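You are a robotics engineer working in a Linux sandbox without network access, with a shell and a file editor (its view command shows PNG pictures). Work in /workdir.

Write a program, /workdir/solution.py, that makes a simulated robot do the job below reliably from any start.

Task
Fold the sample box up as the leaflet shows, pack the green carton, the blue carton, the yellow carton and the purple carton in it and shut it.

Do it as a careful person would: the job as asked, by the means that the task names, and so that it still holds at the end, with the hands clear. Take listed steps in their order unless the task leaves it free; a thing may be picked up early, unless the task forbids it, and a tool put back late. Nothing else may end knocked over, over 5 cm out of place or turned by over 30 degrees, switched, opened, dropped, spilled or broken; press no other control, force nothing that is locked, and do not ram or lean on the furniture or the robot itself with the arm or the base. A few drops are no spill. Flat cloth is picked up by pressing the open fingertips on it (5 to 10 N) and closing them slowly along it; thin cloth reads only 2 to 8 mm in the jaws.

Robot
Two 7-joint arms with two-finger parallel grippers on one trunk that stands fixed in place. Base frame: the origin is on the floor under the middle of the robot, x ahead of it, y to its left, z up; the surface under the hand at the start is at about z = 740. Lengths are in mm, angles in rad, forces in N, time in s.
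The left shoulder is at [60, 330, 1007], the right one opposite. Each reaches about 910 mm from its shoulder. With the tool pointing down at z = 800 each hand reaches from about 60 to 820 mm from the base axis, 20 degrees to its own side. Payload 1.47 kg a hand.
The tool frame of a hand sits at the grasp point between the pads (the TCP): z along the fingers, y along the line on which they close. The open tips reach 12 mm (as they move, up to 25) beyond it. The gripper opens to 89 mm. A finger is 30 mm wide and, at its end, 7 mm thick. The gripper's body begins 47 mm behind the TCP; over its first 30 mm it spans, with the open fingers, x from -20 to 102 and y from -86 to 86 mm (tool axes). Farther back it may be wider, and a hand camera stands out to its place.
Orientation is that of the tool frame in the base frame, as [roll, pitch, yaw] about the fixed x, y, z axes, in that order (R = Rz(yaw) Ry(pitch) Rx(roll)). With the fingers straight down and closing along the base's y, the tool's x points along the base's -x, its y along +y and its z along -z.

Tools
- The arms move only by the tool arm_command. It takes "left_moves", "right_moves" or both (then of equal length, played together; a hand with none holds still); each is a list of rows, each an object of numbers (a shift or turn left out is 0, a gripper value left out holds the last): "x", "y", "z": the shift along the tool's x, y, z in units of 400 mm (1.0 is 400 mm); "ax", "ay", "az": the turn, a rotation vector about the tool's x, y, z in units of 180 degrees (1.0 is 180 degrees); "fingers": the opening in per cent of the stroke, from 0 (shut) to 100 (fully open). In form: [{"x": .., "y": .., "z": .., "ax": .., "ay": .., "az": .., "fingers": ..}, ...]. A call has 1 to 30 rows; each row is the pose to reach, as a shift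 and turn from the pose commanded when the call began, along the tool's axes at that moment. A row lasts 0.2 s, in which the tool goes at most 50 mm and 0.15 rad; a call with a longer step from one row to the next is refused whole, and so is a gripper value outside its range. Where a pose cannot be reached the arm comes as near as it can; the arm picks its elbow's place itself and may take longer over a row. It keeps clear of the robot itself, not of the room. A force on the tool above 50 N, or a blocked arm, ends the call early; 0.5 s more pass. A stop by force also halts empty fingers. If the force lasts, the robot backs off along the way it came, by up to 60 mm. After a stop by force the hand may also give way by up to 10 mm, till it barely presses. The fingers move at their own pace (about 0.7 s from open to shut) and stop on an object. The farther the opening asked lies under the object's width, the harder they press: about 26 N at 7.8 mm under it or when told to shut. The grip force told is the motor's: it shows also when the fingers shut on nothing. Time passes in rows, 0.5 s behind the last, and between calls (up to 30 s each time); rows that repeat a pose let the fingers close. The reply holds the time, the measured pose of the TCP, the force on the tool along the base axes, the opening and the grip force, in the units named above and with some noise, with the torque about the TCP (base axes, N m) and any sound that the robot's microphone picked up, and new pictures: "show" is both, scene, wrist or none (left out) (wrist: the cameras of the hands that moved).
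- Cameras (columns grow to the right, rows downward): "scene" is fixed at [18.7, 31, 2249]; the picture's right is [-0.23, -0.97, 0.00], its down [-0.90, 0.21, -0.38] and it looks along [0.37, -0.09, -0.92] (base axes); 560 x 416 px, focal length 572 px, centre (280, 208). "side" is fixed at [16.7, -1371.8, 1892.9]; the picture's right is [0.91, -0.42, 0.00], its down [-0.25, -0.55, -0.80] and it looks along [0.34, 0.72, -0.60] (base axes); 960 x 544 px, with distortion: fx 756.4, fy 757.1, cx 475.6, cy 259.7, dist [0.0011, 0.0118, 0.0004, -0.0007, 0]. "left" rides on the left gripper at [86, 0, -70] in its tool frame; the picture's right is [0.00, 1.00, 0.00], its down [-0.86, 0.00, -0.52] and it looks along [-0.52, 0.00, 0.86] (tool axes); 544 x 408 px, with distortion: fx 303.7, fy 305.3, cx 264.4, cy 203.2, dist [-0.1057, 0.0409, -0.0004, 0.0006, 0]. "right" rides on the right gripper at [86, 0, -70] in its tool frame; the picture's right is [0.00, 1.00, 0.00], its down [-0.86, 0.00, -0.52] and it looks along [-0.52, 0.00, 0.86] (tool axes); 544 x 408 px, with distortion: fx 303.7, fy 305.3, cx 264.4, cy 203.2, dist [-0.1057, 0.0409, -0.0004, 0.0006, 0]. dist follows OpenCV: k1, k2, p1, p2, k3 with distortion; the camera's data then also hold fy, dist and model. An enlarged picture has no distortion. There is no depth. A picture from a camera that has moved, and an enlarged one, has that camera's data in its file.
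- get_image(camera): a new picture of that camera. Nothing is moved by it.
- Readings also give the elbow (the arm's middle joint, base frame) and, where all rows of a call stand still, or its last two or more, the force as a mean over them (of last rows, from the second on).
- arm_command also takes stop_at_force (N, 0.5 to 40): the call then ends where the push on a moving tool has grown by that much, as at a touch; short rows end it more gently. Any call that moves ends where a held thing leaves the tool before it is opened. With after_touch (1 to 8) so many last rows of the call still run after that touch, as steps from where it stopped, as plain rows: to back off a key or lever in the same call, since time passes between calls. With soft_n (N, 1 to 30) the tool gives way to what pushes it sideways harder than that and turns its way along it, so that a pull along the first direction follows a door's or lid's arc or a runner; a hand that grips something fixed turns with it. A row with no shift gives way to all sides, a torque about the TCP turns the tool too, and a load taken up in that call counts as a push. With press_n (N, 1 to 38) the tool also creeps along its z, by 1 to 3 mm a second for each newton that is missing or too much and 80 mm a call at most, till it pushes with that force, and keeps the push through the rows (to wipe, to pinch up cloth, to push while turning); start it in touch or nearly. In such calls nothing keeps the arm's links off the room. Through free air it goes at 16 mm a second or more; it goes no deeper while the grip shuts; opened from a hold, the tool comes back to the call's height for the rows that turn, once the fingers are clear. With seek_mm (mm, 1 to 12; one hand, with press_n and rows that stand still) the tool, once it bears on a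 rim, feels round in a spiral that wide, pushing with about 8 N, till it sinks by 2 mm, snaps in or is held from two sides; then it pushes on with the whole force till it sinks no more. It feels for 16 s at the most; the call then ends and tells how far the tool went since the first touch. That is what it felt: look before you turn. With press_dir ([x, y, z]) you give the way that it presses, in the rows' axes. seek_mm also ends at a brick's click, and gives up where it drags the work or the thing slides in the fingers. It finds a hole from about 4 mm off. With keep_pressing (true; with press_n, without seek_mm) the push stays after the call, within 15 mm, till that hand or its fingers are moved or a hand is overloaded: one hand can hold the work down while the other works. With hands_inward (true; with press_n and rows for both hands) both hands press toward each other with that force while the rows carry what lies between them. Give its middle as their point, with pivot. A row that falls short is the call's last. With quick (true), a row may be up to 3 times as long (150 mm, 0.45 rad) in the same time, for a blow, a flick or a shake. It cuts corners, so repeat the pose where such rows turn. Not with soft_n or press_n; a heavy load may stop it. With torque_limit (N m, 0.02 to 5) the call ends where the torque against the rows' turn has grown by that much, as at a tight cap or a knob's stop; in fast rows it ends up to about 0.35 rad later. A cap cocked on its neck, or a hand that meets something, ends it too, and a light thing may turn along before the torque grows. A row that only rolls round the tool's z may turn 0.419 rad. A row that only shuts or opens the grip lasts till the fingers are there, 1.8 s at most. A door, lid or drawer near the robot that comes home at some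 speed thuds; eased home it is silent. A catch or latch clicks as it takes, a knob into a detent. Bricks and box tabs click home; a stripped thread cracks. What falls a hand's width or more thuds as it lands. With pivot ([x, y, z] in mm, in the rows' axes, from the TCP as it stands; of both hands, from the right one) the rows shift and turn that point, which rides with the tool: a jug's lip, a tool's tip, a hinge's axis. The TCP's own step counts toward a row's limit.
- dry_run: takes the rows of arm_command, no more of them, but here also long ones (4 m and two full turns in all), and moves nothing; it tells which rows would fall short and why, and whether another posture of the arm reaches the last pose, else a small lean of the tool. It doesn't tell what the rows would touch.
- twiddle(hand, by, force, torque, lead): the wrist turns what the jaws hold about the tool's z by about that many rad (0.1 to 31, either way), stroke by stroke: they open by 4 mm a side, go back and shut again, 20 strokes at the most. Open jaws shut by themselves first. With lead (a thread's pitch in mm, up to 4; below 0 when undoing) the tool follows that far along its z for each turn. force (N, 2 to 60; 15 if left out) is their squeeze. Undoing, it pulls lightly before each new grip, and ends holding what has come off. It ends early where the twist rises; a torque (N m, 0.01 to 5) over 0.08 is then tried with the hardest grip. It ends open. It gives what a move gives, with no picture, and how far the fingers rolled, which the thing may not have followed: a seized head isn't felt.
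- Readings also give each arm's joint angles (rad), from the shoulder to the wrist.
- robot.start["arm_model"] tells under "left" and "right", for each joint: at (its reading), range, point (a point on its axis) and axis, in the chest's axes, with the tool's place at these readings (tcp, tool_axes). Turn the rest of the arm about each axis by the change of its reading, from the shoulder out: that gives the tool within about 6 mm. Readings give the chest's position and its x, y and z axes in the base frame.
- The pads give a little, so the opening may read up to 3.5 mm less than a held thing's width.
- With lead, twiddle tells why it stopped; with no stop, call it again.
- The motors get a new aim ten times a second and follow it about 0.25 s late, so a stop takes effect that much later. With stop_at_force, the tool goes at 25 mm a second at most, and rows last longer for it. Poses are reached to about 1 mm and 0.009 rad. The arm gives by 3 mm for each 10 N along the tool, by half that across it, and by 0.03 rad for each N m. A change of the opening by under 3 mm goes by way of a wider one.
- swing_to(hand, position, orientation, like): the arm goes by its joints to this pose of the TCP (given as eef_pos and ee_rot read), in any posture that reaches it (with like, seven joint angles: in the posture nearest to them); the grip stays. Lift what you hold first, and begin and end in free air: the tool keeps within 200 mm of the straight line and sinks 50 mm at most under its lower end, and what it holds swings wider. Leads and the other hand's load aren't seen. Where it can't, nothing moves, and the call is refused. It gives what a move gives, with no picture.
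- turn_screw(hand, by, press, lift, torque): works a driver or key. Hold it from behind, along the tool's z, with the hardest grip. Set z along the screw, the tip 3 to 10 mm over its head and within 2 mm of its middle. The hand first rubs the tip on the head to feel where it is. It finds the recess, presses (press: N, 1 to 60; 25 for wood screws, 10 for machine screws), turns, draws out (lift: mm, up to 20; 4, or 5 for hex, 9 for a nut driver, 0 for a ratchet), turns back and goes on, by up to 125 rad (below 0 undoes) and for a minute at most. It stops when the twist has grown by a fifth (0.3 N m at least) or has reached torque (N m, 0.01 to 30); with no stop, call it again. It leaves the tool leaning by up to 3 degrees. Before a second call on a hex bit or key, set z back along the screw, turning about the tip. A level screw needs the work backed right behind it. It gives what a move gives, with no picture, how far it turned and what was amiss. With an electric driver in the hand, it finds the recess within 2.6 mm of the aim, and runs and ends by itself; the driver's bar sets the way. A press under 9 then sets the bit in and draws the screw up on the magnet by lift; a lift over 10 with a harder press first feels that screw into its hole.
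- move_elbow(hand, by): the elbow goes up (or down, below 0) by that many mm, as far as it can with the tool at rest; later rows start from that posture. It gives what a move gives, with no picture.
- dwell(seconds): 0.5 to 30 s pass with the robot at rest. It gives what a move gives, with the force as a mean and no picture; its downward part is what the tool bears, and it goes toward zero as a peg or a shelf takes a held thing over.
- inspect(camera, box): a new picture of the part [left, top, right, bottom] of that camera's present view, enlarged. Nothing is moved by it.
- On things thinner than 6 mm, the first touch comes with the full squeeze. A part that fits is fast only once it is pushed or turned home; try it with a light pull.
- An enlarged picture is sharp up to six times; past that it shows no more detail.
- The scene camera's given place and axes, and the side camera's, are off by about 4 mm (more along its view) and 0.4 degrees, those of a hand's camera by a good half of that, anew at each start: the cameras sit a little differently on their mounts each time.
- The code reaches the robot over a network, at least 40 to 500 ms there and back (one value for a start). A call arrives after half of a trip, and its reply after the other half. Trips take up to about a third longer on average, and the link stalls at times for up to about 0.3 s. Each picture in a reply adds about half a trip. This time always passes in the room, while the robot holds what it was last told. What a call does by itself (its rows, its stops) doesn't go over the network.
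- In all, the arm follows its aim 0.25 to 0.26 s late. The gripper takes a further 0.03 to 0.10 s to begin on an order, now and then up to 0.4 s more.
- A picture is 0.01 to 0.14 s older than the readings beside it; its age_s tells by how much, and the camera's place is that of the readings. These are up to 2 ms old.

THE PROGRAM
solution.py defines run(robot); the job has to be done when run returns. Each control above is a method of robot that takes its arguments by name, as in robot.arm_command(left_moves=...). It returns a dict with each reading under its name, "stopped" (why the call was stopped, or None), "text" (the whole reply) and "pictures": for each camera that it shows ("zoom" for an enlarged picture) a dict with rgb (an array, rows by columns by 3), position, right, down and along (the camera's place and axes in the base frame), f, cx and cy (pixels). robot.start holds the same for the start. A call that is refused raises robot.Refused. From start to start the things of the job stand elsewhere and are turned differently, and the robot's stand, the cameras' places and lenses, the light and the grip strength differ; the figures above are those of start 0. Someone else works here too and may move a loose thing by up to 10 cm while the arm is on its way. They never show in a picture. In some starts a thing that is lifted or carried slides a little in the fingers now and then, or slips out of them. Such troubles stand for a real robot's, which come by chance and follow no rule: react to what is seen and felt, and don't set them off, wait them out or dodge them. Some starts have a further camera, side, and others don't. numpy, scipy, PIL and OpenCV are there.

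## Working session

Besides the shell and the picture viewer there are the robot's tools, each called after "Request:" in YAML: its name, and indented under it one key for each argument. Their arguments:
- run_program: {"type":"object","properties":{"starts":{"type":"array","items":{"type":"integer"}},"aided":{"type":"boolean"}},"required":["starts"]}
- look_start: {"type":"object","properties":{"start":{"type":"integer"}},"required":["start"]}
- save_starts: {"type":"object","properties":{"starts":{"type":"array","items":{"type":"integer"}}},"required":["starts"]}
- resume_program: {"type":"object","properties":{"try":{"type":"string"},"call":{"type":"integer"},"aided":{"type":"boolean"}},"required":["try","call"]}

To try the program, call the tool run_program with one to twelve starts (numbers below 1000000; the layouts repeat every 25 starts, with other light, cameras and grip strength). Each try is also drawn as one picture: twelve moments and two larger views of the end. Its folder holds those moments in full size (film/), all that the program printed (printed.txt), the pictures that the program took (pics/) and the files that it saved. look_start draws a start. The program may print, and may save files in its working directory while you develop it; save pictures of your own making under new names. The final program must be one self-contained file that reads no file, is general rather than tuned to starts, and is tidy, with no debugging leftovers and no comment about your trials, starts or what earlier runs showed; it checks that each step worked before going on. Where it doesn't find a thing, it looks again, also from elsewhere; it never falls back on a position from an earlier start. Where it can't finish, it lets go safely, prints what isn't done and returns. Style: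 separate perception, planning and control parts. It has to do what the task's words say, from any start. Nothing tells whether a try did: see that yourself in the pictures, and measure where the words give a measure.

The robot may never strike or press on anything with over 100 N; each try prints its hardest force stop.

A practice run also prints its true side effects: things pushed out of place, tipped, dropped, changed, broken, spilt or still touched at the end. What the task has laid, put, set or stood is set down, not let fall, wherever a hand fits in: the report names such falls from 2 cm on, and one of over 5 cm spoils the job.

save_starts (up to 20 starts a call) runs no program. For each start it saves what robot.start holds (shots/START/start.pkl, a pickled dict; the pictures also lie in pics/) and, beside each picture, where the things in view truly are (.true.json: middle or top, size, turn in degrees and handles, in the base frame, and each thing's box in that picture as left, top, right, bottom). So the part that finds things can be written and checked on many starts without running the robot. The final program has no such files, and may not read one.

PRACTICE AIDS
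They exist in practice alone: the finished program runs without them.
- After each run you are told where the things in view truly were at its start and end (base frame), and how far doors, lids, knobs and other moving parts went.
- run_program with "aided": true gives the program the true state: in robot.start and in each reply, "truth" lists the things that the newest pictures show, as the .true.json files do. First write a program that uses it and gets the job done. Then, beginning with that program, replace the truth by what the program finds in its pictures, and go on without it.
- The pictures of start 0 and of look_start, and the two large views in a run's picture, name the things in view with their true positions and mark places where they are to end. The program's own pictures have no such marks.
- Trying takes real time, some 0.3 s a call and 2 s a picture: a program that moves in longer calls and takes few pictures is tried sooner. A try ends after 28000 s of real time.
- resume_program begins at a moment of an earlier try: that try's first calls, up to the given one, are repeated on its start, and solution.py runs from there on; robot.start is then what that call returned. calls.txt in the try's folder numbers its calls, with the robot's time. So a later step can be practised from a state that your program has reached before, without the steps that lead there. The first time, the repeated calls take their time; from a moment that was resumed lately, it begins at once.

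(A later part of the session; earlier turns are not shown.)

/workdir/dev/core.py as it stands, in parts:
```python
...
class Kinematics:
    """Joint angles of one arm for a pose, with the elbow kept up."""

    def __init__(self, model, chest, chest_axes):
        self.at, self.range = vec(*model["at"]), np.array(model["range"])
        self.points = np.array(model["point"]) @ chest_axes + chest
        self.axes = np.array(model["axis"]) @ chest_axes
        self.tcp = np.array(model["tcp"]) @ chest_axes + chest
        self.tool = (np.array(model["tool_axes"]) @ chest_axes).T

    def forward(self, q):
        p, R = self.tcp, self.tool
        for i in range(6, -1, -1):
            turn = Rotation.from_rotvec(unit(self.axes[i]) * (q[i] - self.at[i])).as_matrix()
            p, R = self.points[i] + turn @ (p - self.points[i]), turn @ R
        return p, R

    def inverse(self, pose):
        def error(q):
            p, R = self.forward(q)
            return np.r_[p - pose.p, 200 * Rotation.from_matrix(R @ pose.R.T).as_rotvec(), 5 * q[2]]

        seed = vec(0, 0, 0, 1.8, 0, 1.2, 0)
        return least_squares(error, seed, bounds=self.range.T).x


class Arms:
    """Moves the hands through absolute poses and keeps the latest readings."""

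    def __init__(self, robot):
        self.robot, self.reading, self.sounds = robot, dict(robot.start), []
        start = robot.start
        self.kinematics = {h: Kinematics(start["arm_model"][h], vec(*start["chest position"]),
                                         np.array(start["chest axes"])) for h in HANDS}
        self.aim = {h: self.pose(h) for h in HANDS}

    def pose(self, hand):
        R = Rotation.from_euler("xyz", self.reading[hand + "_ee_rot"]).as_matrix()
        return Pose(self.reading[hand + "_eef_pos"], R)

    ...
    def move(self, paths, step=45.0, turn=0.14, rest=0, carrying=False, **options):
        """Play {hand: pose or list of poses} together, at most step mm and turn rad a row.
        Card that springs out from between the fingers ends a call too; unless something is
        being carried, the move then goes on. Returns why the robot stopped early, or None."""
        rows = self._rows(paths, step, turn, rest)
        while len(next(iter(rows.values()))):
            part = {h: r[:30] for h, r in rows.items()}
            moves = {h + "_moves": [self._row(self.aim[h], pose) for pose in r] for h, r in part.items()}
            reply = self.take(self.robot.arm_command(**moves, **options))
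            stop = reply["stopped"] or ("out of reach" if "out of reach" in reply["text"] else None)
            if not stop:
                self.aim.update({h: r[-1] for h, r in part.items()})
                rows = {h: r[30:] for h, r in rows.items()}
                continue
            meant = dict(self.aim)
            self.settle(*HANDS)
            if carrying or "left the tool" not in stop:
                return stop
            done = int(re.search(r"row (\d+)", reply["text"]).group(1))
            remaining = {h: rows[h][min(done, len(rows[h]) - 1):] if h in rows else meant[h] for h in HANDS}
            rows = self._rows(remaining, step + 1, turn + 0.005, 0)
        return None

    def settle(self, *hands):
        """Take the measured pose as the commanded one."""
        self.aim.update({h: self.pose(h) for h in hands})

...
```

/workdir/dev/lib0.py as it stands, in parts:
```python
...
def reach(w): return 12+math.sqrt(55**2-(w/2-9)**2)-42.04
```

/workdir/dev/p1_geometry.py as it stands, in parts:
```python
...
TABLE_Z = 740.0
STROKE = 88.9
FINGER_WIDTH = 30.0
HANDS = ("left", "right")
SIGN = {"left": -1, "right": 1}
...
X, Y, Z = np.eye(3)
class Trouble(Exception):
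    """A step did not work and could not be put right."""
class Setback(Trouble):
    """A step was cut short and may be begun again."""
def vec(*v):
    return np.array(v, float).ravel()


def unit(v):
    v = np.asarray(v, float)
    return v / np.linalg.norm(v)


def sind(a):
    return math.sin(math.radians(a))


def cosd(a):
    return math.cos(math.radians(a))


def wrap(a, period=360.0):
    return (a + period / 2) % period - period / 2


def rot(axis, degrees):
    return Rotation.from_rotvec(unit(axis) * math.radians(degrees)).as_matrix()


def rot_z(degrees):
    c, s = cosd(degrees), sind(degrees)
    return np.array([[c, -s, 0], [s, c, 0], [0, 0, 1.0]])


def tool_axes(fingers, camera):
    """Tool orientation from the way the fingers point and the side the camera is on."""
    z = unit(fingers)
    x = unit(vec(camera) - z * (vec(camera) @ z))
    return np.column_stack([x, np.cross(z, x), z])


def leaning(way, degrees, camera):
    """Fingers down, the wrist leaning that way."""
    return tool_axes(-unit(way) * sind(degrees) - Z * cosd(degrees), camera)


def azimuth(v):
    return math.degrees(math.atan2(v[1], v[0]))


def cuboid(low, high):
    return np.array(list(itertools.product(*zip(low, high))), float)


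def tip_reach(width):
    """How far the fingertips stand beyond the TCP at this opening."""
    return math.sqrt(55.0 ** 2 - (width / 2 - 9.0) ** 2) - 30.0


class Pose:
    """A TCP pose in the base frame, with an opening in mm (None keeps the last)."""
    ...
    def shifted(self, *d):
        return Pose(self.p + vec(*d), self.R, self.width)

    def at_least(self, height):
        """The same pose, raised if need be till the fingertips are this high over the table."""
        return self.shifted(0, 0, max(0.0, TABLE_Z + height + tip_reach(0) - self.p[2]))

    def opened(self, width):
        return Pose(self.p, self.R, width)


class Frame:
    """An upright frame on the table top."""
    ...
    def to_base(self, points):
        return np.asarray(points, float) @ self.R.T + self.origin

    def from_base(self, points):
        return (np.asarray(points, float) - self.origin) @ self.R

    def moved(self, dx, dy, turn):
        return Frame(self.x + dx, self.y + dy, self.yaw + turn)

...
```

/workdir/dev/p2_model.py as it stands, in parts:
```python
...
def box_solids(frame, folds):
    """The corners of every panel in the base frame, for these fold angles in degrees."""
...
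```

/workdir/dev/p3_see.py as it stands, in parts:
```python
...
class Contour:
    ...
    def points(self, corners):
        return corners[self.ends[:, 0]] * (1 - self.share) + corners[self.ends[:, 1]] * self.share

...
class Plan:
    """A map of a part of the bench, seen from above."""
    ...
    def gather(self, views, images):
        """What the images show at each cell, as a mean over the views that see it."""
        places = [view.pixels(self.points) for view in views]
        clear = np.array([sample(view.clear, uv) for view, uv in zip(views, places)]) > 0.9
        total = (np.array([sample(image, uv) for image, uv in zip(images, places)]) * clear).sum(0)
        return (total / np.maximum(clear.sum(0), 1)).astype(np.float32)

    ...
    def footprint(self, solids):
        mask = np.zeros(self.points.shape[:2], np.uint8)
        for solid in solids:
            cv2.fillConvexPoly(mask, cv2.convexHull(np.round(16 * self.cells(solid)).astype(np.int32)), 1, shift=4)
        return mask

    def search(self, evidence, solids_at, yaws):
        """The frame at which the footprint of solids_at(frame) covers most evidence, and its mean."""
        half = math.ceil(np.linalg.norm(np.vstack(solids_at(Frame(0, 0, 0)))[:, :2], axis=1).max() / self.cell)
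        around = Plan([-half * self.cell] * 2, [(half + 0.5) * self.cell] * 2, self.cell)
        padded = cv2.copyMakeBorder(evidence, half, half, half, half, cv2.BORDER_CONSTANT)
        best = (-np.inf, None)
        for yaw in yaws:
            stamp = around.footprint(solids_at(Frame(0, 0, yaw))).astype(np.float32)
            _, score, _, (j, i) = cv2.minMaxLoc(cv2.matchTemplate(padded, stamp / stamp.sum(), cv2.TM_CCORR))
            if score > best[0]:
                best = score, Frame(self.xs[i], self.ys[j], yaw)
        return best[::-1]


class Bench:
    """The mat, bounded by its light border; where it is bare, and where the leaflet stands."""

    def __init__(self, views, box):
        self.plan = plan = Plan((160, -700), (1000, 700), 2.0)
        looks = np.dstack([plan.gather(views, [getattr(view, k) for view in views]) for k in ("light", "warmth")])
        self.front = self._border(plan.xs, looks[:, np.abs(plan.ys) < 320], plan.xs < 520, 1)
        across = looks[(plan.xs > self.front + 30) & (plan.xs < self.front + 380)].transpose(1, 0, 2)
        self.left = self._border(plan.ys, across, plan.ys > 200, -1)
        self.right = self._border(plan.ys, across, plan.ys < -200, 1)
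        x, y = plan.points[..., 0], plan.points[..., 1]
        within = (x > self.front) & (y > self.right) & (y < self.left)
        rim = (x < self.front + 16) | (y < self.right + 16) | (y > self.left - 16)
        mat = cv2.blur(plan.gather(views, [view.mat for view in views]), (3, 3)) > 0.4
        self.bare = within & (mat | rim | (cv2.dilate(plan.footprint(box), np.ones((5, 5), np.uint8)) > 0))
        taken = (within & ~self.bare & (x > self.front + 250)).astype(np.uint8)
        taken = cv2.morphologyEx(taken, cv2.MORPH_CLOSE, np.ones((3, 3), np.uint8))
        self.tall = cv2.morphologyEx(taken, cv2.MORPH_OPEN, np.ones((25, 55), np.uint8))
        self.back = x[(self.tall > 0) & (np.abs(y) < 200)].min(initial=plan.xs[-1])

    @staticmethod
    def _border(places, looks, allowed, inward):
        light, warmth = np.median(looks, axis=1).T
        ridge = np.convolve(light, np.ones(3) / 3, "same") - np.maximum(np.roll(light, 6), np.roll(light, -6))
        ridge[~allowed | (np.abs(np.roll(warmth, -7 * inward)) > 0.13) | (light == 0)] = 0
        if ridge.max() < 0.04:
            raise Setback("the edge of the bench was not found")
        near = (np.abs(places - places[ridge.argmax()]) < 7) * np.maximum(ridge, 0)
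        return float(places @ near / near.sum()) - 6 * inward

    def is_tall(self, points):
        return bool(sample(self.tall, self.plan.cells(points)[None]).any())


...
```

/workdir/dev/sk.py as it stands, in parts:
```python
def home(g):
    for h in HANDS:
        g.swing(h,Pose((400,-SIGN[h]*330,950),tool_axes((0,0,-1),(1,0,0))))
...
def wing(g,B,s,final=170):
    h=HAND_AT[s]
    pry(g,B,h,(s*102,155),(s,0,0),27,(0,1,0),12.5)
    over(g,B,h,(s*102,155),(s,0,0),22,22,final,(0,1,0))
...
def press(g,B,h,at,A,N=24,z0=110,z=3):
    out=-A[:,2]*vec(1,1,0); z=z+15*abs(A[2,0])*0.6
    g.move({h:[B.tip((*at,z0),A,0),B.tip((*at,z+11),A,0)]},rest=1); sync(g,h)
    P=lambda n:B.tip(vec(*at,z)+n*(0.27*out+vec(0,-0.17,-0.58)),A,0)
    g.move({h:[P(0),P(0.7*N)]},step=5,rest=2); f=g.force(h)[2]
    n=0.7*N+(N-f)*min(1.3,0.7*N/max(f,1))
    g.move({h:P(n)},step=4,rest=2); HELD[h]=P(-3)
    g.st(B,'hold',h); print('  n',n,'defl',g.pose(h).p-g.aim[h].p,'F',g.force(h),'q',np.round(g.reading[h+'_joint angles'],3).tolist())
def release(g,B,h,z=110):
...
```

```bash
cd /workdir && python3 - <<'E'
s=open('dev/p3_see.py').read()
a=s.index('class Bench:'); b=s.index('    @staticmethod\n    def _border')
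s=s[:a]+'''class Bench:
    """The mat, bounded by its light border; where it is bare, and where the leaflet stands."""

    def __init__(self, views):
        self.plan = plan = Plan((160, -700), (1000, 700), 2.0)
        looks = np.dstack([plan.gather(views, [getattr(view, k) for view in views]) for k in ("light", "warmth")])
        self.front = self._border(plan.xs, looks[:, np.abs(plan.ys) < 320], plan.xs < 520, 1)
        across = looks[(plan.xs > self.front + 30) & (plan.xs < self.front + 380)].transpose(1, 0, 2)
        self.left = self._border(plan.ys, across, plan.ys > 200, -1)
        self.right = self._border(plan.ys, across, plan.ys < -200, 1)
        self.mat = cv2.blur(plan.gather(views, [view.mat for view in views]), (3, 3)) > 0.4
        self.account_for([])

    def account_for(self, solids):
        """What isn't mat or one of these loose things is taken to stand there for good."""
        x, y = self.plan.points[..., 0], self.plan.points[..., 1]
        inset = np.minimum.reduce([x - self.front, y - self.right, self.left - y])
        taken = (inset > 16) & ~self.mat & (self.plan.grown(self.plan.footprint(solids), 14) == 0)
        taken = cv2.morphologyEx(taken.astype(np.uint8), cv2.MORPH_CLOSE, np.ones((3, 3), np.uint8))
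        self.bare = (inset > 6) & (cv2.morphologyEx(taken, cv2.MORPH_OPEN, np.ones((4, 4), np.uint8)) == 0)
        self.tall = cv2.morphologyEx(taken, cv2.MORPH_OPEN, np.ones((25, 55), np.uint8))
        self.back = x[(self.tall > 0) & (np.abs(y) < 200) & (x > self.front + 250)].min(initial=x.max())

'''+s[b:]
s=s.replace('''    def search(self, evidence''','''    def grown(self, mask, margin):
        size = 2 * round(margin / self.cell) + 1
        return cv2.dilate(mask, cv2.getStructuringElement(cv2.MORPH_ELLIPSE, (size, size)))

    def search(self, evidence''')
open('dev/p3_see.py','w').write(s)
E
cat > dev/p4_plan.py <<'E'

# =============================================================================
# Planning
# =============================================================================

SHOULDERS = {hand: vec(60, -330 * s, 1007) for hand, s in SIGN.items()}
CAMERA = vec(86, 0, -70)
WRIST = 247.0
ROBOT_PLATE_X = 165.0
BLANK_RADIUS = 222.0
SLOTS = {"green": (-47, 27), "blue": (-47, -19), "yellow": (47, 27), "purple": (47, -19)}
FLAT_EDGES = [((-141.6, 30), (141.6, 30)), ((0, -133.7), (0, 229.2)), ((-141.6, -35), (141.6, -35)),
              ((-129, 158), (129, 158)), ((-59, -136.7), (-59, 229.2)), ((59, -136.7), (59, 229.2))]
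WALL_EDGES = [((-108, 10), (108, 10))]


def wrist_offset(hand, pose):
    return pose.p - WRIST * pose.R[:, 2] - SHOULDERS[hand]


def heading(hand, pose):
    """How far the camera is turned from pointing away from the shoulder; the wrist ends near 175."""
    return wrap(azimuth(pose.R[:, 0]) - azimuth(wrist_offset(hand, pose)))


def reaches(hand, pose):
    return np.linalg.norm(wrist_offset(hand, pose)) < 703 and abs(heading(hand, pose)) < 150


def gaze(target, distance, tilt, roll=0.0, turn=0.0, width=STROKE):
    """A pose that looks at a point, the fingers tilted forward, rolled to the left and turned."""
    axes = rot_z(turn) @ rot(X, roll) @ leaning(-X, tilt, X)
    return Pose(vec(target) - axes @ (distance * vec(-sind(22), 0, cosd(22)) + CAMERA), axes, width)


def work_frame(bench):
    """Where the box is folded: lid away from the robot, the front edge just over the bench's."""
    return Frame(bench.front + np.interp(bench.front, (250, 400), (121, 85)), -20, -90)


def centred(middle, yaw):
    return Frame(*(middle[:2] - (rot_z(yaw) @ MIDDLE)[:2]), yaw)


def frames_between(stops):
    frames = [stops[0]]
    for a, b in zip(stops, stops[1:]):
        start, end, turn = a.to_base(MIDDLE), b.to_base(MIDDLE), wrap(b.yaw - a.yaw)
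        count = math.ceil(max(np.linalg.norm(end - start) / 20, abs(turn) / 5, 1))
        frames += [centred(start + (end - start) * k / count, a.yaw + turn * k / count) for k in range(1, count + 1)]
    return frames


class Drag:
    """One slide of the box, squeezed between a pad of each hand at two opposite edges."""

    SLANT = 55

    def __init__(self, frame, goal, pivot, edges):
        ends = sorted((vec(*end, 0) for end in edges), key=lambda end: frame.to_base(end)[1])
        way = unit(ends[1] - ends[0])
        self.grips = {"right": (ends[0], -way), "left": (ends[1], way)}
        self.camera = np.cross(way, Z)
        self.slant = wrap(azimuth(frame.R @ way) - 90)
        turn = wrap(goal.yaw - frame.yaw)
        part = np.clip(turn, min(0, -self.SLANT - self.slant), max(0, self.SLANT - self.slant))
        self.left_to_turn = abs(turn - part)
        stops = [centred(pivot, frame.yaw), centred(pivot, frame.yaw + part)] if abs(turn) > 12 else []
        self.frames = frames_between([frame, *stops] + [goal] * (not self.left_to_turn))

    def pose(self, hand, frame, gap, height):
        end, out = self.grips[hand]
        return frame.tip(end + out * gap + Z * height, leaning(out, 6, self.camera), 40, out)

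    def feasible(self):
        return abs(self.slant) < self.SLANT + 5 and all(
            reaches(hand, self.pose(hand, frame, 12, 0)) for hand in HANDS for frame in self.frames)

    def swept(self, folds):
        solids = [solid for frame in self.frames for solid in box_solids(frame, folds).values()]
        for frame, gap in [(frame, 0) for frame in self.frames] + [(self.frames[0], 12), (self.frames[-1], 12)]:
            solids += [frame.to_base(end + out * (gap + 6) + cuboid((-16, -16, 0), (16, 16, 0)))
                       for end, out in self.grips.values()]
        return solids


def plan_drags(frame, goal, bench, edges):
    """The slides that bring the box to the goal; it is turned where it clears plate and leaflet."""
    pivot = vec(min(max(bench.front + 150, ROBOT_PLATE_X + BLANK_RADIUS), bench.back - BLANK_RADIUS), goal.y)
    drags = []
    while not drags or drags[-1].left_to_turn:
        options = [drag for drag in (Drag(frame, goal, pivot, e) for e in edges) if drag.feasible()]
        if not options or len(drags) > 4:
            raise Trouble("the box lies where the hands can't slide it")
        drags.append(min(options, key=lambda drag: round(drag.left_to_turn, 3)))
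        frame = drags[-1].frames[-1]
    return drags


def working_zone(bench, goal, swept):
    """The part of the bench that the box and the fingers pass over."""
    room = [goal.to_base(cuboid((-203, -115, 0), (203, 115, 0))), goal.to_base(cuboid((-165, -160, 0), (165, 250, 0)))]
    return bench.plan.grown(bench.plan.footprint(swept + room), 8)


class Grip:
    """A way to hold a carton from above: by its ends or its sides, the wrist leaning to gain reach."""

    def __init__(self, hand, turn, lean):
        camera = rot_z(turn) @ X
        self.hand, self.axes = hand, leaning(camera, lean, camera)
        self.span = CARTON[1] if turn % 180 == 0 else CARTON[0]

    def pose(self, carton, height, gap):
        return carton.tip((0, 0, 7 + height), self.axes, self.span).opened(self.span + gap)

    def fits(self, carton, obstacles, bench):
        pose = self.pose(carton, 0, 0)
        tips = [pose.p + pose.R @ (x, s * (self.span / 2 + y), 12) for x in (-15, 0, 15) for y in (6, 20) for s in (-1, 1)]
        hulls = [cv2.convexHull(solid[:, :2].astype(np.float32)) for solid in obstacles]
        body = [pose.p + pose.R @ (x, y, 0) for x, y in ((55, -20), (55, 20), (-15, -50), (-15, 50), (20, -50), (20, 50))]
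        return (reaches(self.hand, self.pose(carton, 60, 0)) and not bench.is_tall(body + tips)
                and all(cv2.pointPolygonTest(hull, (p[0], p[1]), True) < -3 for hull in hulls for p in tips))


def carton_grips(carton, obstacles, bench, turns=(0, 180, 90, 270)):
    """The grips that fit a carton as it lies, best first."""
    hands = HANDS if carton.y > -20 else HANDS[::-1]
    grips = [Grip(hand, turn, lean) for hand in hands for lean in (0, -6, 6, -12, 12) for turn in turns]
    return [grip for grip in grips if grip.fits(carton, obstacles, bench)]


def slot_frame(box, name, grip=None):
    """Where a carton goes in the box, turned so that the hand's camera faces the lid."""
    frame = Frame(*box.to_base((*SLOTS[name], 0))[:2], box.yaw + 90)
    return frame.moved(0, 0, 180) if grip and grip.axes[0, 0] < 0 else frame


def plan_parking(carton, others, obstacles, bench, zone):
    """A grip and the nearest free place outside the zone from which the carton can be packed."""
    plan = bench.plan
    free = (bench.bare & (zone == 0) & (plan.grown(plan.footprint(others), 32) == 0)).astype(np.uint8)
    places = []
    for yaw, room in ((0, (56, 86)), (90, (86, 56))):
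        fitting = cv2.erode(free, np.ones([int(n / plan.cell) for n in room], np.uint8), borderValue=0)
        places += [Frame(x, y, yaw) for x, y, _ in plan.points[::5, ::5][fitting[::5, ::5] > 0]]
    places.sort(key=lambda place: math.hypot(place.x - carton.x, place.y - carton.y))
    grips = carton_grips(carton, others + obstacles, bench)
    for place in places if grips else ():
        for grip, frame in itertools.product(grips, (place, place.moved(0, 0, 180))):
            if grip.fits(frame, others + obstacles, bench) and any(
                    Grip(hand, turn, 0).fits(place, others, bench) for hand in HANDS for turn in (0, 180)):
                return grip, frame
    raise Trouble("there is no way to put a carton aside")


def lid_point(along, under, opening):
    """Y and Z of a point that far from the lid's hinge and under it, the lid open by that angle."""
    return vec(59 - along * cosd(opening) - under * sind(opening), 36.6 + along * sind(opening) - under * cosd(opening))


def lid_edge(folds):
    """Y and Z of the lid's free edge."""
    return Frame(0, 0, 0).from_base(box_solids(Frame(0, 0, 0), folds)["lid"][1])[1:]
E
cat > dev/p5_control.py <<'E'

# =============================================================================
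# Control
# =============================================================================

class Kinematics:
    """Joint angles of one arm for a pose, with the elbow kept up."""

    def __init__(self, model, chest, chest_axes):
        self.at, self.range = vec(*model["at"]), np.array(model["range"])
        self.points = np.array(model["point"]) @ chest_axes + chest
        self.axes = np.array(model["axis"]) @ chest_axes
        self.tcp = np.array(model["tcp"]) @ chest_axes + chest
        self.tool = (np.array(model["tool_axes"]) @ chest_axes).T

    def forward(self, q):
        p, R = self.tcp, self.tool
        for i in range(6, -1, -1):
            turn = Rotation.from_rotvec(unit(self.axes[i]) * (q[i] - self.at[i])).as_matrix()
            p, R = self.points[i] + turn @ (p - self.points[i]), turn @ R
        return p, R

    def inverse(self, pose):
        def error(q):
            p, R = self.forward(q)
            return np.r_[p - pose.p, 200 * Rotation.from_matrix(R @ pose.R.T).as_rotvec(), 5 * q[2]]

        return least_squares(error, vec(0, 0, 0, 1.8, 0, 1.2, 0), bounds=self.range.T).x


class Arms:
    """Moves the hands through absolute poses and keeps the latest readings."""

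    def __init__(self, robot):
        start = robot.start
        self.robot, self.reading, self.clicks = robot, dict(start), 0
        self.kinematics = {h: Kinematics(start["arm_model"][h], vec(*start["chest position"]),
                                         np.array(start["chest axes"])) for h in HANDS}
        self.aim = {h: self.pose(h) for h in HANDS}

    def pose(self, hand):
        R = Rotation.from_euler("xyz", self.reading[hand + "_ee_rot"]).as_matrix()
        return Pose(self.reading[hand + "_eef_pos"], R)

    def force(self, hand):
        return vec(*self.reading[hand + "_force"])

    def width(self, hand):
        return self.reading[hand + "_width"]

    def fingertip(self, hand, pad=None):
        pose, width = self.pose(hand), self.width(hand)
        p = pose.p + pose.R[:, 2] * tip_reach(width)
        if pad is not None:
            p += pose.R[:, 1] * np.sign(pose.R[:, 1] @ vec(pad)) * width / 2
        return p

    def solids(self, looking):
        """Rough shapes of what may hide the bench from a hand's camera."""
        solids = []
        for hand in HANDS:
            pose, gap, tip = self.pose(hand), self.width(hand) / 2, tip_reach(self.width(hand))
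            shapes = [np.vstack([cuboid((-15, gap, tip), (15, gap + 7, tip)),
                                 cuboid((-17, gap, tip - 45), (17, gap + 22, tip - 45))]),
                      np.vstack([cuboid((-19, gap, tip - 35), (19, gap + 24, tip - 35)),
                                 cuboid((-20, 12, -47), (20, gap / 2 + 55, -47))])]
            shapes += [shape * (1, -1, 1) for shape in shapes]
            if hand != looking:
                shapes += [cuboid((-45, -55, -z - 50), (45, 55, -z)) for z in range(47, 250, 50)]
                shapes += [cuboid((0, -22, -115), (108, 22, -50)), cuboid((-55, -18, -118), (0, 18, -72))]
                forearm = np.linspace(pose.p - WRIST * pose.R[:, 2], self.reading[hand + "_elbow"], 6)
                solids += [cuboid(p - 55, p + 55) for p in forearm]
            solids += [pose.p + shape @ pose.R.T for shape in shapes]
        return solids

    def take(self, reply):
        self.reading.update(reply)
        self.clicks += sum(line.count("click") for line in re.findall(r"heard.*", reply["text"]))
        return reply

    def wait(self, seconds):
        self.take(self.robot.dwell(seconds=seconds))

    def swing(self, hand, pose):
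        """Go by the joints, into the elbow-up posture. Returns whether the robot agreed."""
        try:
            self.take(self.robot.swing_to(hand=hand, position=pose.p.tolist(),
                                          orientation=Rotation.from_matrix(pose.R).as_euler("xyz").tolist(),
                                          like=self.kinematics[hand].inverse(pose).tolist()))
        except self.robot.Refused:
            return False
        self.settle(hand)
        return True

    def move(self, paths, step=48.0, rest=0, carrying=False, **options):
        """Play {hand: pose or list of poses} together, at most step mm a row, and rest for some rows.
        Card that springs out from between the fingers ends a call and resets both aims; unless
        something is being carried, the move then goes on. Returns whether a wanted touch ended it."""
        rows = self._rows(paths, step, rest)
        while any(rows.values()):
            part = {h: r[:30] for h, r in rows.items()}
            moves = {h + "_moves": [self._row(self.aim[h], pose) for pose in r] for h, r in part.items()}
            reply = self.take(self.robot.arm_command(**moves, **options))
            if reply["stopped"]:
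                meant = dict(self.aim)
                self.settle(*HANDS)
                slipped = "left the tool" in reply["stopped"]
                if "stop_at_force" in options and not slipped:
                    return True
                if carrying or not slipped:
                    raise Setback(reply["stopped"])
                done = int(re.search(r"row (\d+)", reply["text"]).group(1))
                left = {h: rows[h][min(done, len(rows[h]) - 1):] if h in rows else meant[h] for h in HANDS}
            else:
                self.aim.update({h: r[-1] for h, r in part.items()})
                for hand, short in re.findall(r"(\w+) hand out of reach[^:]*: rows? ([\d, ]+)", reply["text"]):
                    if hand in part and str(len(part[hand])) in re.findall(r"\d+", short):
                        self.settle(hand)
                left = {h: r[30:] for h, r in rows.items()}
            rows = self._rows(left, step + 0.01, 0)
        return False

    def settle(self, *hands):
        """Take the measured pose as the commanded one."""
        self.aim.update({h: self.pose(h) for h in hands})

    def _rows(self, paths, step, rest):
        paths = {h: p if isinstance(p, list) else [p] for h, p in paths.items()}
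        last = {h: self.aim[h] for h in paths}
        rows = {h: [] for h in paths}
        for i in range(max(map(len, paths.values()))):
            goal = {h: p[min(i, len(p) - 1)] for h, p in paths.items()}
            turns = {h: Rotation.from_matrix(last[h].R.T @ goal[h].R).as_rotvec() for h in paths}
            count = max(1, *(math.ceil(max(np.linalg.norm(goal[h].p - last[h].p) / step,
                                           np.linalg.norm(turns[h]) / 0.145) - 1e-6) for h in paths))
            for h in paths:
                for k in np.arange(1, count + 1) / count:
                    rows[h].append(Pose(last[h].p + k * (goal[h].p - last[h].p),
                                        last[h].R @ Rotation.from_rotvec(k * turns[h]).as_matrix(), goal[h].width))
            last = goal
        return {h: r + r[-1:] * rest for h, r in rows.items()}

    @staticmethod
    def _row(origin, pose):
        shift = origin.R.T @ (pose.p - origin.p) / 400
        turn = Rotation.from_matrix(origin.R.T @ pose.R).as_rotvec() / math.pi
        row = dict(zip(("x", "y", "z", "ax", "ay", "az"), np.r_[shift, turn].tolist()))
        if pose.width is not None:
            row["fingers"] = float(np.clip(100 * pose.width / STROKE, 0, 100))
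        return row


class Hands(Arms):
    """Going about over the bench, holding the box down, sliding it, and carrying cartons."""

    CARRY_HEIGHT = 45

    def __init__(self, robot):
        super().__init__(robot)
        self.holds = {}

    def route(self, hand, goal, clearance):
        """Up, across with the fingertips this high, and down; the wrist turns the way it can."""
        up, over = self.aim[hand].opened(None).at_least(clearance), goal.at_least(clearance)
        turn = wrap(azimuth(wrist_offset(hand, over)) - azimuth(wrist_offset(hand, up))) \
            + heading(hand, over) - heading(hand, up)
        half = rot_z(turn / 2) @ up.R
        tilt = Rotation.from_matrix(rot_z(-turn / 2) @ over.R @ half.T).as_rotvec()
        middle = Pose((up.p + over.p) / 2, Rotation.from_rotvec(tilt / 2).as_matrix() @ half, goal.width)
        slow = goal.at_least(min(clearance, 48))
        count = math.ceil((slow.p[2] - goal.p[2]) / 14)
        return [up, middle, over, slow] + [slow.shifted((goal.p - slow.p) * (k + 1) / count) for k in range(count)]

    def travel(self, goals, clearance=110, carrying=False):
        self.move({h: self.route(h, goal, clearance) for h, goal in goals.items()}, rest=1, carrying=carrying)
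        if any(np.linalg.norm(self.pose(h).p - goal.p) > 12 for h, goal in goals.items()):
            raise Setback("a hand did not get where it was sent")
        self.settle(*goals)

    @staticmethod
    def rest_pose(hand):
        return Pose((450, -300 * SIGN[hand], TABLE_Z + 210), leaning(X, 0, X), STROKE)

    def retire(self, *hands):
        """Let go and wait aside."""
        for hand in hands:
            self.release(hand)
        self.move({h: self.route(h, self.rest_pose(h), 170) for h in hands})
        self.settle(*hands)
        for hand in hands:
            if abs(self.reading[hand + "_joint angles"][2]) > 0.7 and not self.holds:
                self.swing(hand, self.rest_pose(hand))

    def back_off(self):
        """After a setback: ease off what the hands bear on, open them a little and lift them."""
        for hand in list(self.holds):
            self.release(hand)
        self.move({h: self.aim[h].opened(self.width(h) + 12) for h in HANDS})
        self.move({h: self.aim[h].at_least(90) for h in HANDS}, step=12)
        self.retire(*HANDS)

    def hold(self, hand, box, at, axes, force):
        """Press a panel on the bench with the shut fingers. The aim allows for the arm's give."""
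        touch = vec(*at, CARD + 9 * abs(axes[2, 0]))
        give = vec(0, -0.17, -0.58) - 0.27 * axes[:, 2] * (1, 1, 0)
        self.release(hand)
        self.travel({hand: box.tip(touch + 11 * Z, axes, 0)})
        if self.force(hand)[2] > 5:
            raise Setback("something is in the way of the holding hand")
        self.holds[hand] = [lambda newtons: box.tip(touch + newtons * give, axes, 0), 0.7 * force]
        self.move({hand: [self.holds[hand][0](n) for n in (0, 0.7 * force)]}, step=5, rest=2)
        self.bear(hand, force)

    def bear(self, hand, force):
        hold = self.holds[hand]
        hold[1] = min(hold[1] + force - self.force(hand)[2], force + 12)
        self.move({hand: hold[0](hold[1])}, step=4, rest=2)

    def release(self, hand):
        if hand in self.holds:
            free = self.holds.pop(hand)[0](-3)
            self.move({hand: [free, free.shifted(0, 0, 12)]}, step=6)

    def slide(self, drag):
        first, last = drag.frames[0], drag.frames[-1]
        self.travel({h: drag.pose(h, first, 12, 8) for h in HANDS})
        self.move({h: [drag.pose(h, first, gap, 0) for gap in (12, -6)] for h in HANDS}, step=4, rest=2)
        pushes = [self.force(h) @ first.R @ out for h, (_, out) in drag.grips.items()]
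        if min(pushes) < 2.5:
            raise Setback("the box is not between the hands")
        self.move({h: [drag.pose(h, frame, -6, 2) for frame in drag.frames] + [drag.pose(h, last, -6, 0.5)]
                   for h in HANDS}, step=25)
        self.move({h: [drag.pose(h, last, 1, 0.5), drag.pose(h, last, 10, 1)] for h in HANDS}, step=25)

    def pick(self, grip, carton, floor):
        hand = grip.hand
        self.travel({hand: grip.pose(carton, floor + 24, 18)}, 60)
        if self.move({hand: grip.pose(carton, floor, 18)}, step=5, stop_at_force=5):
            raise Setback("the fingers came down on something")
        self.move({hand: grip.pose(carton, floor, -8)}, rest=1)
        self._check_held(grip)
        self.move({hand: grip.pose(carton, self.CARRY_HEIGHT, -8)}, step=20, carrying=True)
        self._check_held(grip)

    def _check_held(self, grip):
        if not -4.5 < self.width(grip.hand) - grip.span < 3:
            raise Setback("the carton is not in the fingers")

    def carry(self, grip, frame):
        self.travel({grip.hand: grip.pose(frame, self.CARRY_HEIGHT, -8)}, 0, carrying=True)
        self._check_held(grip)

    def put(self, grip, frame, floor, gap):
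        """Set the carton down and let go. If it meets something on the way, lift it and return False."""
        hand, down = grip.hand, grip.pose(frame, floor - 0.5, -8)
        self.move({hand: down}, step=4, carrying=True, stop_at_force=5)
        if self.pose(hand).p[2] > down.p[2] + 11:
            self.move({hand: grip.pose(frame, self.CARRY_HEIGHT, -8)}, step=20, carrying=True)
            return False
        self.move({hand: self.aim[hand].opened(grip.span + gap)})
        self.move({hand: self.aim[hand].at_least(50)}, step=20)
        return True


class Folder(Hands):
    """The strokes that fold the box, in its frame. A crease keeps about half of the angle that it
    is bent to, so panels are folded well past where they are to stay."""

    def push_edge(self, hand, box, pad, out, force):
        """Press a pad on a cut edge with this force; pad(depth) is its pose. Returns the depth."""
        self.move({hand: [pad(-9), pad(force)]}, step=4, rest=2)
        return force + np.clip(force - self.force(hand) @ box.R @ out, -3, 3)

    def pry(self, hand, box, hinge, out, length, camera):
        """Lift a flat panel: the pad on its edge takes it up by friction."""
        def pad(distance, z):
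            return box.tip(vec(*hinge, z) + out * distance, leaning(out, 6, camera), 45, out)

        self.travel({hand: pad(length + 9, 8)})
        depth = self.push_edge(hand, box, lambda d: pad(length - d, -0.4), out, 12)
        self.move({hand: [pad(length * cosd(a) - depth, length * sind(a) - 3 * sind(a) ** 2 - 0.3)
                          for a in range(0, 57, 4)] + [pad(length - 6, 0.77 * length)]}, step=4)

    def fold_over(self, hand, box, hinge, out, radius, camera, angle, seconds, approach):
        """Get under a raised panel, take it over to this angle and keep it there for a while."""
        def pad(distance, z):
            return box.tip(vec(*hinge, z) + out * distance, leaning(out, 6, camera), 45, out)

        if approach:
            self.travel({hand: pad(radius + 16, 40)})
        arc = [pad(radius * cosd(a) + 1.5 * sind(a), 1.5 + radius * sind(a) - 1.5 * cosd(a))
               for a in np.linspace(22, angle, 16)]
        self.move({hand: [pad(radius + 14, 25), pad(radius + 14, 3), pad(radius + 3, 3)] + arc}, step=8)
        self.wait(seconds)
        way_out = [(-0.8, 0.8), (-0.3, 1.2), (0.5, 1.3), (1, 2.5)][angle < 150:]
        self.move({hand: [pad(radius * d, radius * z) for d, z in way_out]}, step=12)

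    def fold_ear(self, hand, box, end):
        """Sweep an ear round to the inside and pinch it against its side wall."""
        def pad(x, y, z=9, width=32):
            return box.tip((SIGN[hand] * x, end * y, z), leaning(X, 0, Y), width, -SIGN[hand] * X)

        self.travel({hand: pad(158, 90)}, 60)
        self.move({hand: [pad(*p) for p in ((125, 95), (105, 95), (92, 88), (82, 76), (77, 66), (77, 26))]}, step=9)
        self.move({hand: [pad(109 - w, 26, 9, w) for w in (27, 21.5, 16, 11)]}, rest=3)
        self.move({hand: [pad(109 - w, 26, 9, w) for w in (16, 21.5, 27, 32)] + [pad(77, 26, 60)]}, step=15)

    def raise_front(self, box):
        """From beyond the bench's edge, stand the front wall up and bend its top inward."""
        def pad(y, z, lean=15):
            return box.tip((45, y, z), leaning(-Y, lean, X), 56, -Y)

        self.travel({"right": pad(-143, 12)})
        self.move({"right": [pad(-142, 2), pad(-139, -7), pad(-131, -7)]}, step=4, rest=1)
        way = ((-129.5, 2), (-126, 12), (-121, 21), (-113, 31), (-102, 41), (-88, 49), (-74, 55, 10), (-58, 59, 5),
               (-45, 58, 0), (-35, 51, 0), (-28, 43, 0), (-25, 37, 0))
        self.move({"right": [pad(*p) for p in way]}, step=7, rest=4)
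        self.move({"right": [pad(-30, 50, 0), pad(-45, 66, 0), pad(-75, 72, 0), pad(-90, 100, 0)]}, step=15)

    def roll_front(self, box):
        """Hook the inner wall down and draw it toward the front wall till its tabs are over the slots."""
        def pad(y, z, width=50, lean=28):
            return box.tip((50, y, z), leaning(-Y, lean, -X), width, Y)

        self.travel({"right": pad(-100, 62)})
        way = ((-75, 66), (-56, 66), (-40, 60), (-29, 50), (-24, 38, 46, 22), (-24, 29, 44, 10), (-26, 20, 44, -2),
               (-30, 11, 42, -15), (-35, 5, 38, -15))
        self.move({"right": [pad(*p) for p in way]}, step=5, rest=2)
        for y, z in ((-58, 9), (-62, 10), (-66, 11), (-70, 12), (-73, 13), (-76, 14)):
            self.move({"right": pad(y, z, 0, -15)}, step=5, rest=2)
            if self.width("right") < 14:
                break
        self.move({"right": pad(-56, 9, 0, 0)}, step=5, rest=2)
        self.move({"right": [pad(-45, 10, 22, 0), pad(-45, 70, 22, 0)]}, step=15)

    def seat_front(self, box):
        def tips(z):
            return box.tip((50, -54, z), leaning(X, 0, -X), 0)

        self.travel({"right": tips(46)}, 60)
        self.move({"right": tips(25)}, step=4, rest=2)
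        self.move({"right": tips(50)}, step=8)

    def pry_lid(self, box):
        """Lift lid and back wall together by the far edge of the right wing."""
        out, camera, radius = rot_z(-12) @ Y, rot_z(-12) @ X, 133.8

        def pad(x, y, z, lean=0):
            return box.tip((x, y, z), leaning(out, lean, camera), 50, out, -X)

        def on_edge(angle, depth, dz):
            return pad(111 - 0.25 * max(depth, 0), 59 + radius * cosd(angle) - depth, radius * sind(angle) + dz,
                       6 * max(0, 1 - angle / 50))

        self.travel({"right": on_edge(0, -9, 8)})
        depth = self.push_edge("right", box, lambda d: on_edge(0, d, -1.5), out, 9)
        self.move({"right": [on_edge(a, depth * (1 - a / 100), -18 * (a / 90) ** 2)
                             for a in (0, 1, 3, 6, 10, 15, 20, 26, 32, 38, 44, 50, 58, 66, 74, 82)]}, step=20, rest=2)
        self.move({"right": [pad(110, 130, 95), pad(112, 160, 80), pad(185, 165, 85)]}, step=35)

    def raise_back(self, box, edge):
        """Stand the lid up, draw the back wall upright by the flap, then lay the lid out flat with
        the flap held upright, which creases it. Returns whether the flap is still in the fingers."""
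        def pad(y, z, width, lean=0):
            return box.tip((70, y, z), leaning(-Y, lean, X), width, Y)

        def pinch(z):
            self.move({"right": [pad(62, z, w) for w in (60, 40, 20, 8, 0) if w < self.width("right") + 2]}, rest=3)
            return self.width("right") > 1.8

        sweep = [(222, 72), (195, 76), (172, 92), (148, 106), (120, 118), (90, 123), (62, 124)]
        first = max(0, sum(y > edge[0] + 38 for y, _ in sweep[:5]) - 1)
        self.travel({"right": pad(*sweep[first], 85)}, 175)
        self.move({"right": [pad(y, z, 85) for y, z in sweep[first + 1:]]}, step=25, rest=1)
        if not pinch(124):
            return False
        self.move({"right": pad(40, 124, 0, 10)}, step=3, rest=10, press_n=7, press_dir=[0, 0, -1])
        self.settle("right")
        self.move({"right": self.aim["right"].opened(14)})
        self.move({"right": pad(62, 132, 40)}, step=12, rest=1)
        self.settle("right")
        if not pinch(132):
            return False
        radii = {a: 141 - 17 * sind(a) ** 2 for a in range(77, -1, -11)}
        self.move({"right": [pad(59 + r * cosd(a), 9 + r * sind(a), 0) for a, r in radii.items()]}, step=30, rest=1)
        return self.width("right") > 1.8

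    def crease_flap(self, box):
        """Let go of the upright flap and tip it over a little further."""
        def pad(angle, radius, width=45, lean=6, x=35):
            point = (x, 202.1 + radius * cosd(angle) + 1.5 * sind(angle), 1.5 + radius * sind(angle) - 1.5 * cosd(angle))
            return box.tip(point, leaning(Y, lean, X), width, Y)

        self.move({"right": self.aim["right"].opened(14)})
        self.move({"right": [pad(90, 8, 15, 0, 70), pad(90, 14, 30, 0, 70), pad(90, 18, 45, 0, 70), pad(90, 18)]}, step=15)
        self.move({"right": [pad(a, 22) for a in np.linspace(100, 128, 4)]}, step=8, rest=1)
        self.move({"right": [pad(100, 24), pad(70, 28), pad(50, 36), pad(80, 65)]}, step=12)


class Closer:
    """Shuts the lid with the right hand, while the left keeps the box from sliding."""

    ACROSS, GAP, AJAR = 22, 38.0, 21

    def __init__(self, hands, box):
        self.hands, self.box = hands, box

    def spanning(self, far, near, shift=0.0):
        """The pose with the two fingertips at these Y and Z."""
        lean = azimuth(far - near)
        return self.box.tip((self.ACROSS, far[0] + shift, far[1]), leaning(-Y, lean, X), np.linalg.norm(far - near), Y)

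    def on_lid(self, opening, near, shift=0.0):
        """The near fingertip at this Y and Z, the far one on top of the lid."""
        offset = vec(near) - lid_point(0, -1.5, opening)
        along, under = offset @ (-cosd(opening), sind(opening)), offset @ (-sind(opening), -cosd(opening))
        far = lid_point(along - math.sqrt(self.GAP ** 2 - under ** 2), -1.5, opening)
        return self.spanning(far, vec(near), shift)

    def front_stop(self, y):
        return self.box.tip((-15, y, 26), rot(X, 12) @ leaning(-X, 25, -Y), 0, corner=Y)

    def back_stop(self, y):
        return self.box.tip((self.ACROSS + 12, y, 14), leaning(-X, 30, Y), 0, corner=-Y)

    def swing_over(self, edge):
        """Bring the lid over from behind till it is just ajar and the wings are inside the walls."""
        def behind(angle):
            point = (self.ACROSS, 52.5 + 141 * cosd(angle) + angle / 18.75, 141 * sind(angle) - 12.5 - angle / 15)
            return self.box.tip(point, leaning(Y, 6 * max(0, 1 - angle / 50), X), 80, Y)

        def over(opening):
            far = lid_point(86, -1.5, opening)
            return self.spanning(far, far - (62, 0))

        hands, box = self.hands, self.box
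        first = max(16, azimuth(edge - (59, 0)) - 20)
        start = behind(first)
        start = start.shifted(box.R @ Y * max(0, edge[0] + 31 - 52.5 - 141 * cosd(first)))
        hands.travel({"right": start, "left": self.front_stop(-71).shifted(box.R @ (-20, 0, 30))}, max(110, edge[1] + 45))
        hands.move({"left": [self.front_stop(-70), self.front_stop(-62)], "right": [start, behind(first)]}, step=6)
        hands.move({"right": [behind(a) for a in (20, 25, 32, 40, 48, 56, 64, 72, 80, 86) if a > first]}, step=22, rest=1)
        for openings in ((80, 70, 60, 50, 40), (30, self.AJAR)):
            hands.move({"right": [over(e) for e in openings]}, step=12, rest=2)
            if np.linalg.norm(hands.force("right")) > 9:
                raise Setback("the lid is caught on its way down")

    def back_up(self):
        """Move the left hand from the front wall round to the back wall."""
        hands, box = self.hands, self.box
        out = self.front_stop(-72).shifted(box.R @ (-5, 0, 4))
        aside = box.tip((-230, -20, 170), leaning(X, 0, X), 0)
        behind = [self.back_stop(y).shifted(box.R @ (x, 0, z)) for x, y, z in ((-184, 110, 116), (-74, 85, 36), (0, 72, 0))]
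        hands.move({"left": [out, out.shifted(box.R @ (-100, -8, 80)), aside] + behind}, rest=1)
        hands.settle("left")
        hands.move({"left": self.back_stop(60.5)}, step=4, rest=1)

    def tuck(self):
        """Bend the flap in with the near finger, lower it behind the front wall and press the lid home."""
        hands, box, ajar = self.hands, self.box, self.AJAR
        far = lid_point(70, -1.5, ajar)
        hands.move({"right": [self.spanning(far, lid_point(146, 0, ajar)), self.spanning(far, lid_point(135, 18, ajar)),
                              self.on_lid(ajar, lid_point(122, 18, ajar))]}, step=8, rest=1)
        shift, flap = 2.0, lid_point(103.5, 18, ajar)
        for _ in range(3):
            hands.move({"right": self.on_lid(ajar, flap, shift), "left": self.back_stop(58.5)}, step=4, rest=2)
            pushed_back = box.from_base(hands.fingertip("left"))[1] - FINGER_WIDTH / 2 - 60.5
            lack = flap[0] + pushed_back - box.from_base(hands.fingertip("right", box.R @ -Y))[1]
            if abs(lack) < 1:
                break
            shift += np.clip(lack, -4, 5)
        hands.move({"right": [self.on_lid(e, lid_point(103.5, 18, e), shift) for e in (16, 12.5)]}, step=4, rest=1)
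        for opening, near in ((9, (-47, 41)), (6, (-54, 41.5)), (3, (-57, 45)), (0, (-57, 47))):
            pushing = opening > 7
            hands.move({"right": self.on_lid(opening, near, shift * pushing),
                        "left": self.back_stop(58.5 if pushing else 60)}, step=4, rest=2)
            if hands.force("right")[2] > 14:
                break
        hands.wait(4)
        hands.move({"right": hands.aim["right"].shifted(0, 0, 25)}, step=5)
        away = [self.back_stop(y).shifted(box.R @ (x, 0, z)) for x, y, z in ((0, 75, 0), (-94, 90, 86), (-230, 60, 150))]
        hands.move({"left": away}, step=25)
E
```

```text
(no output)
```

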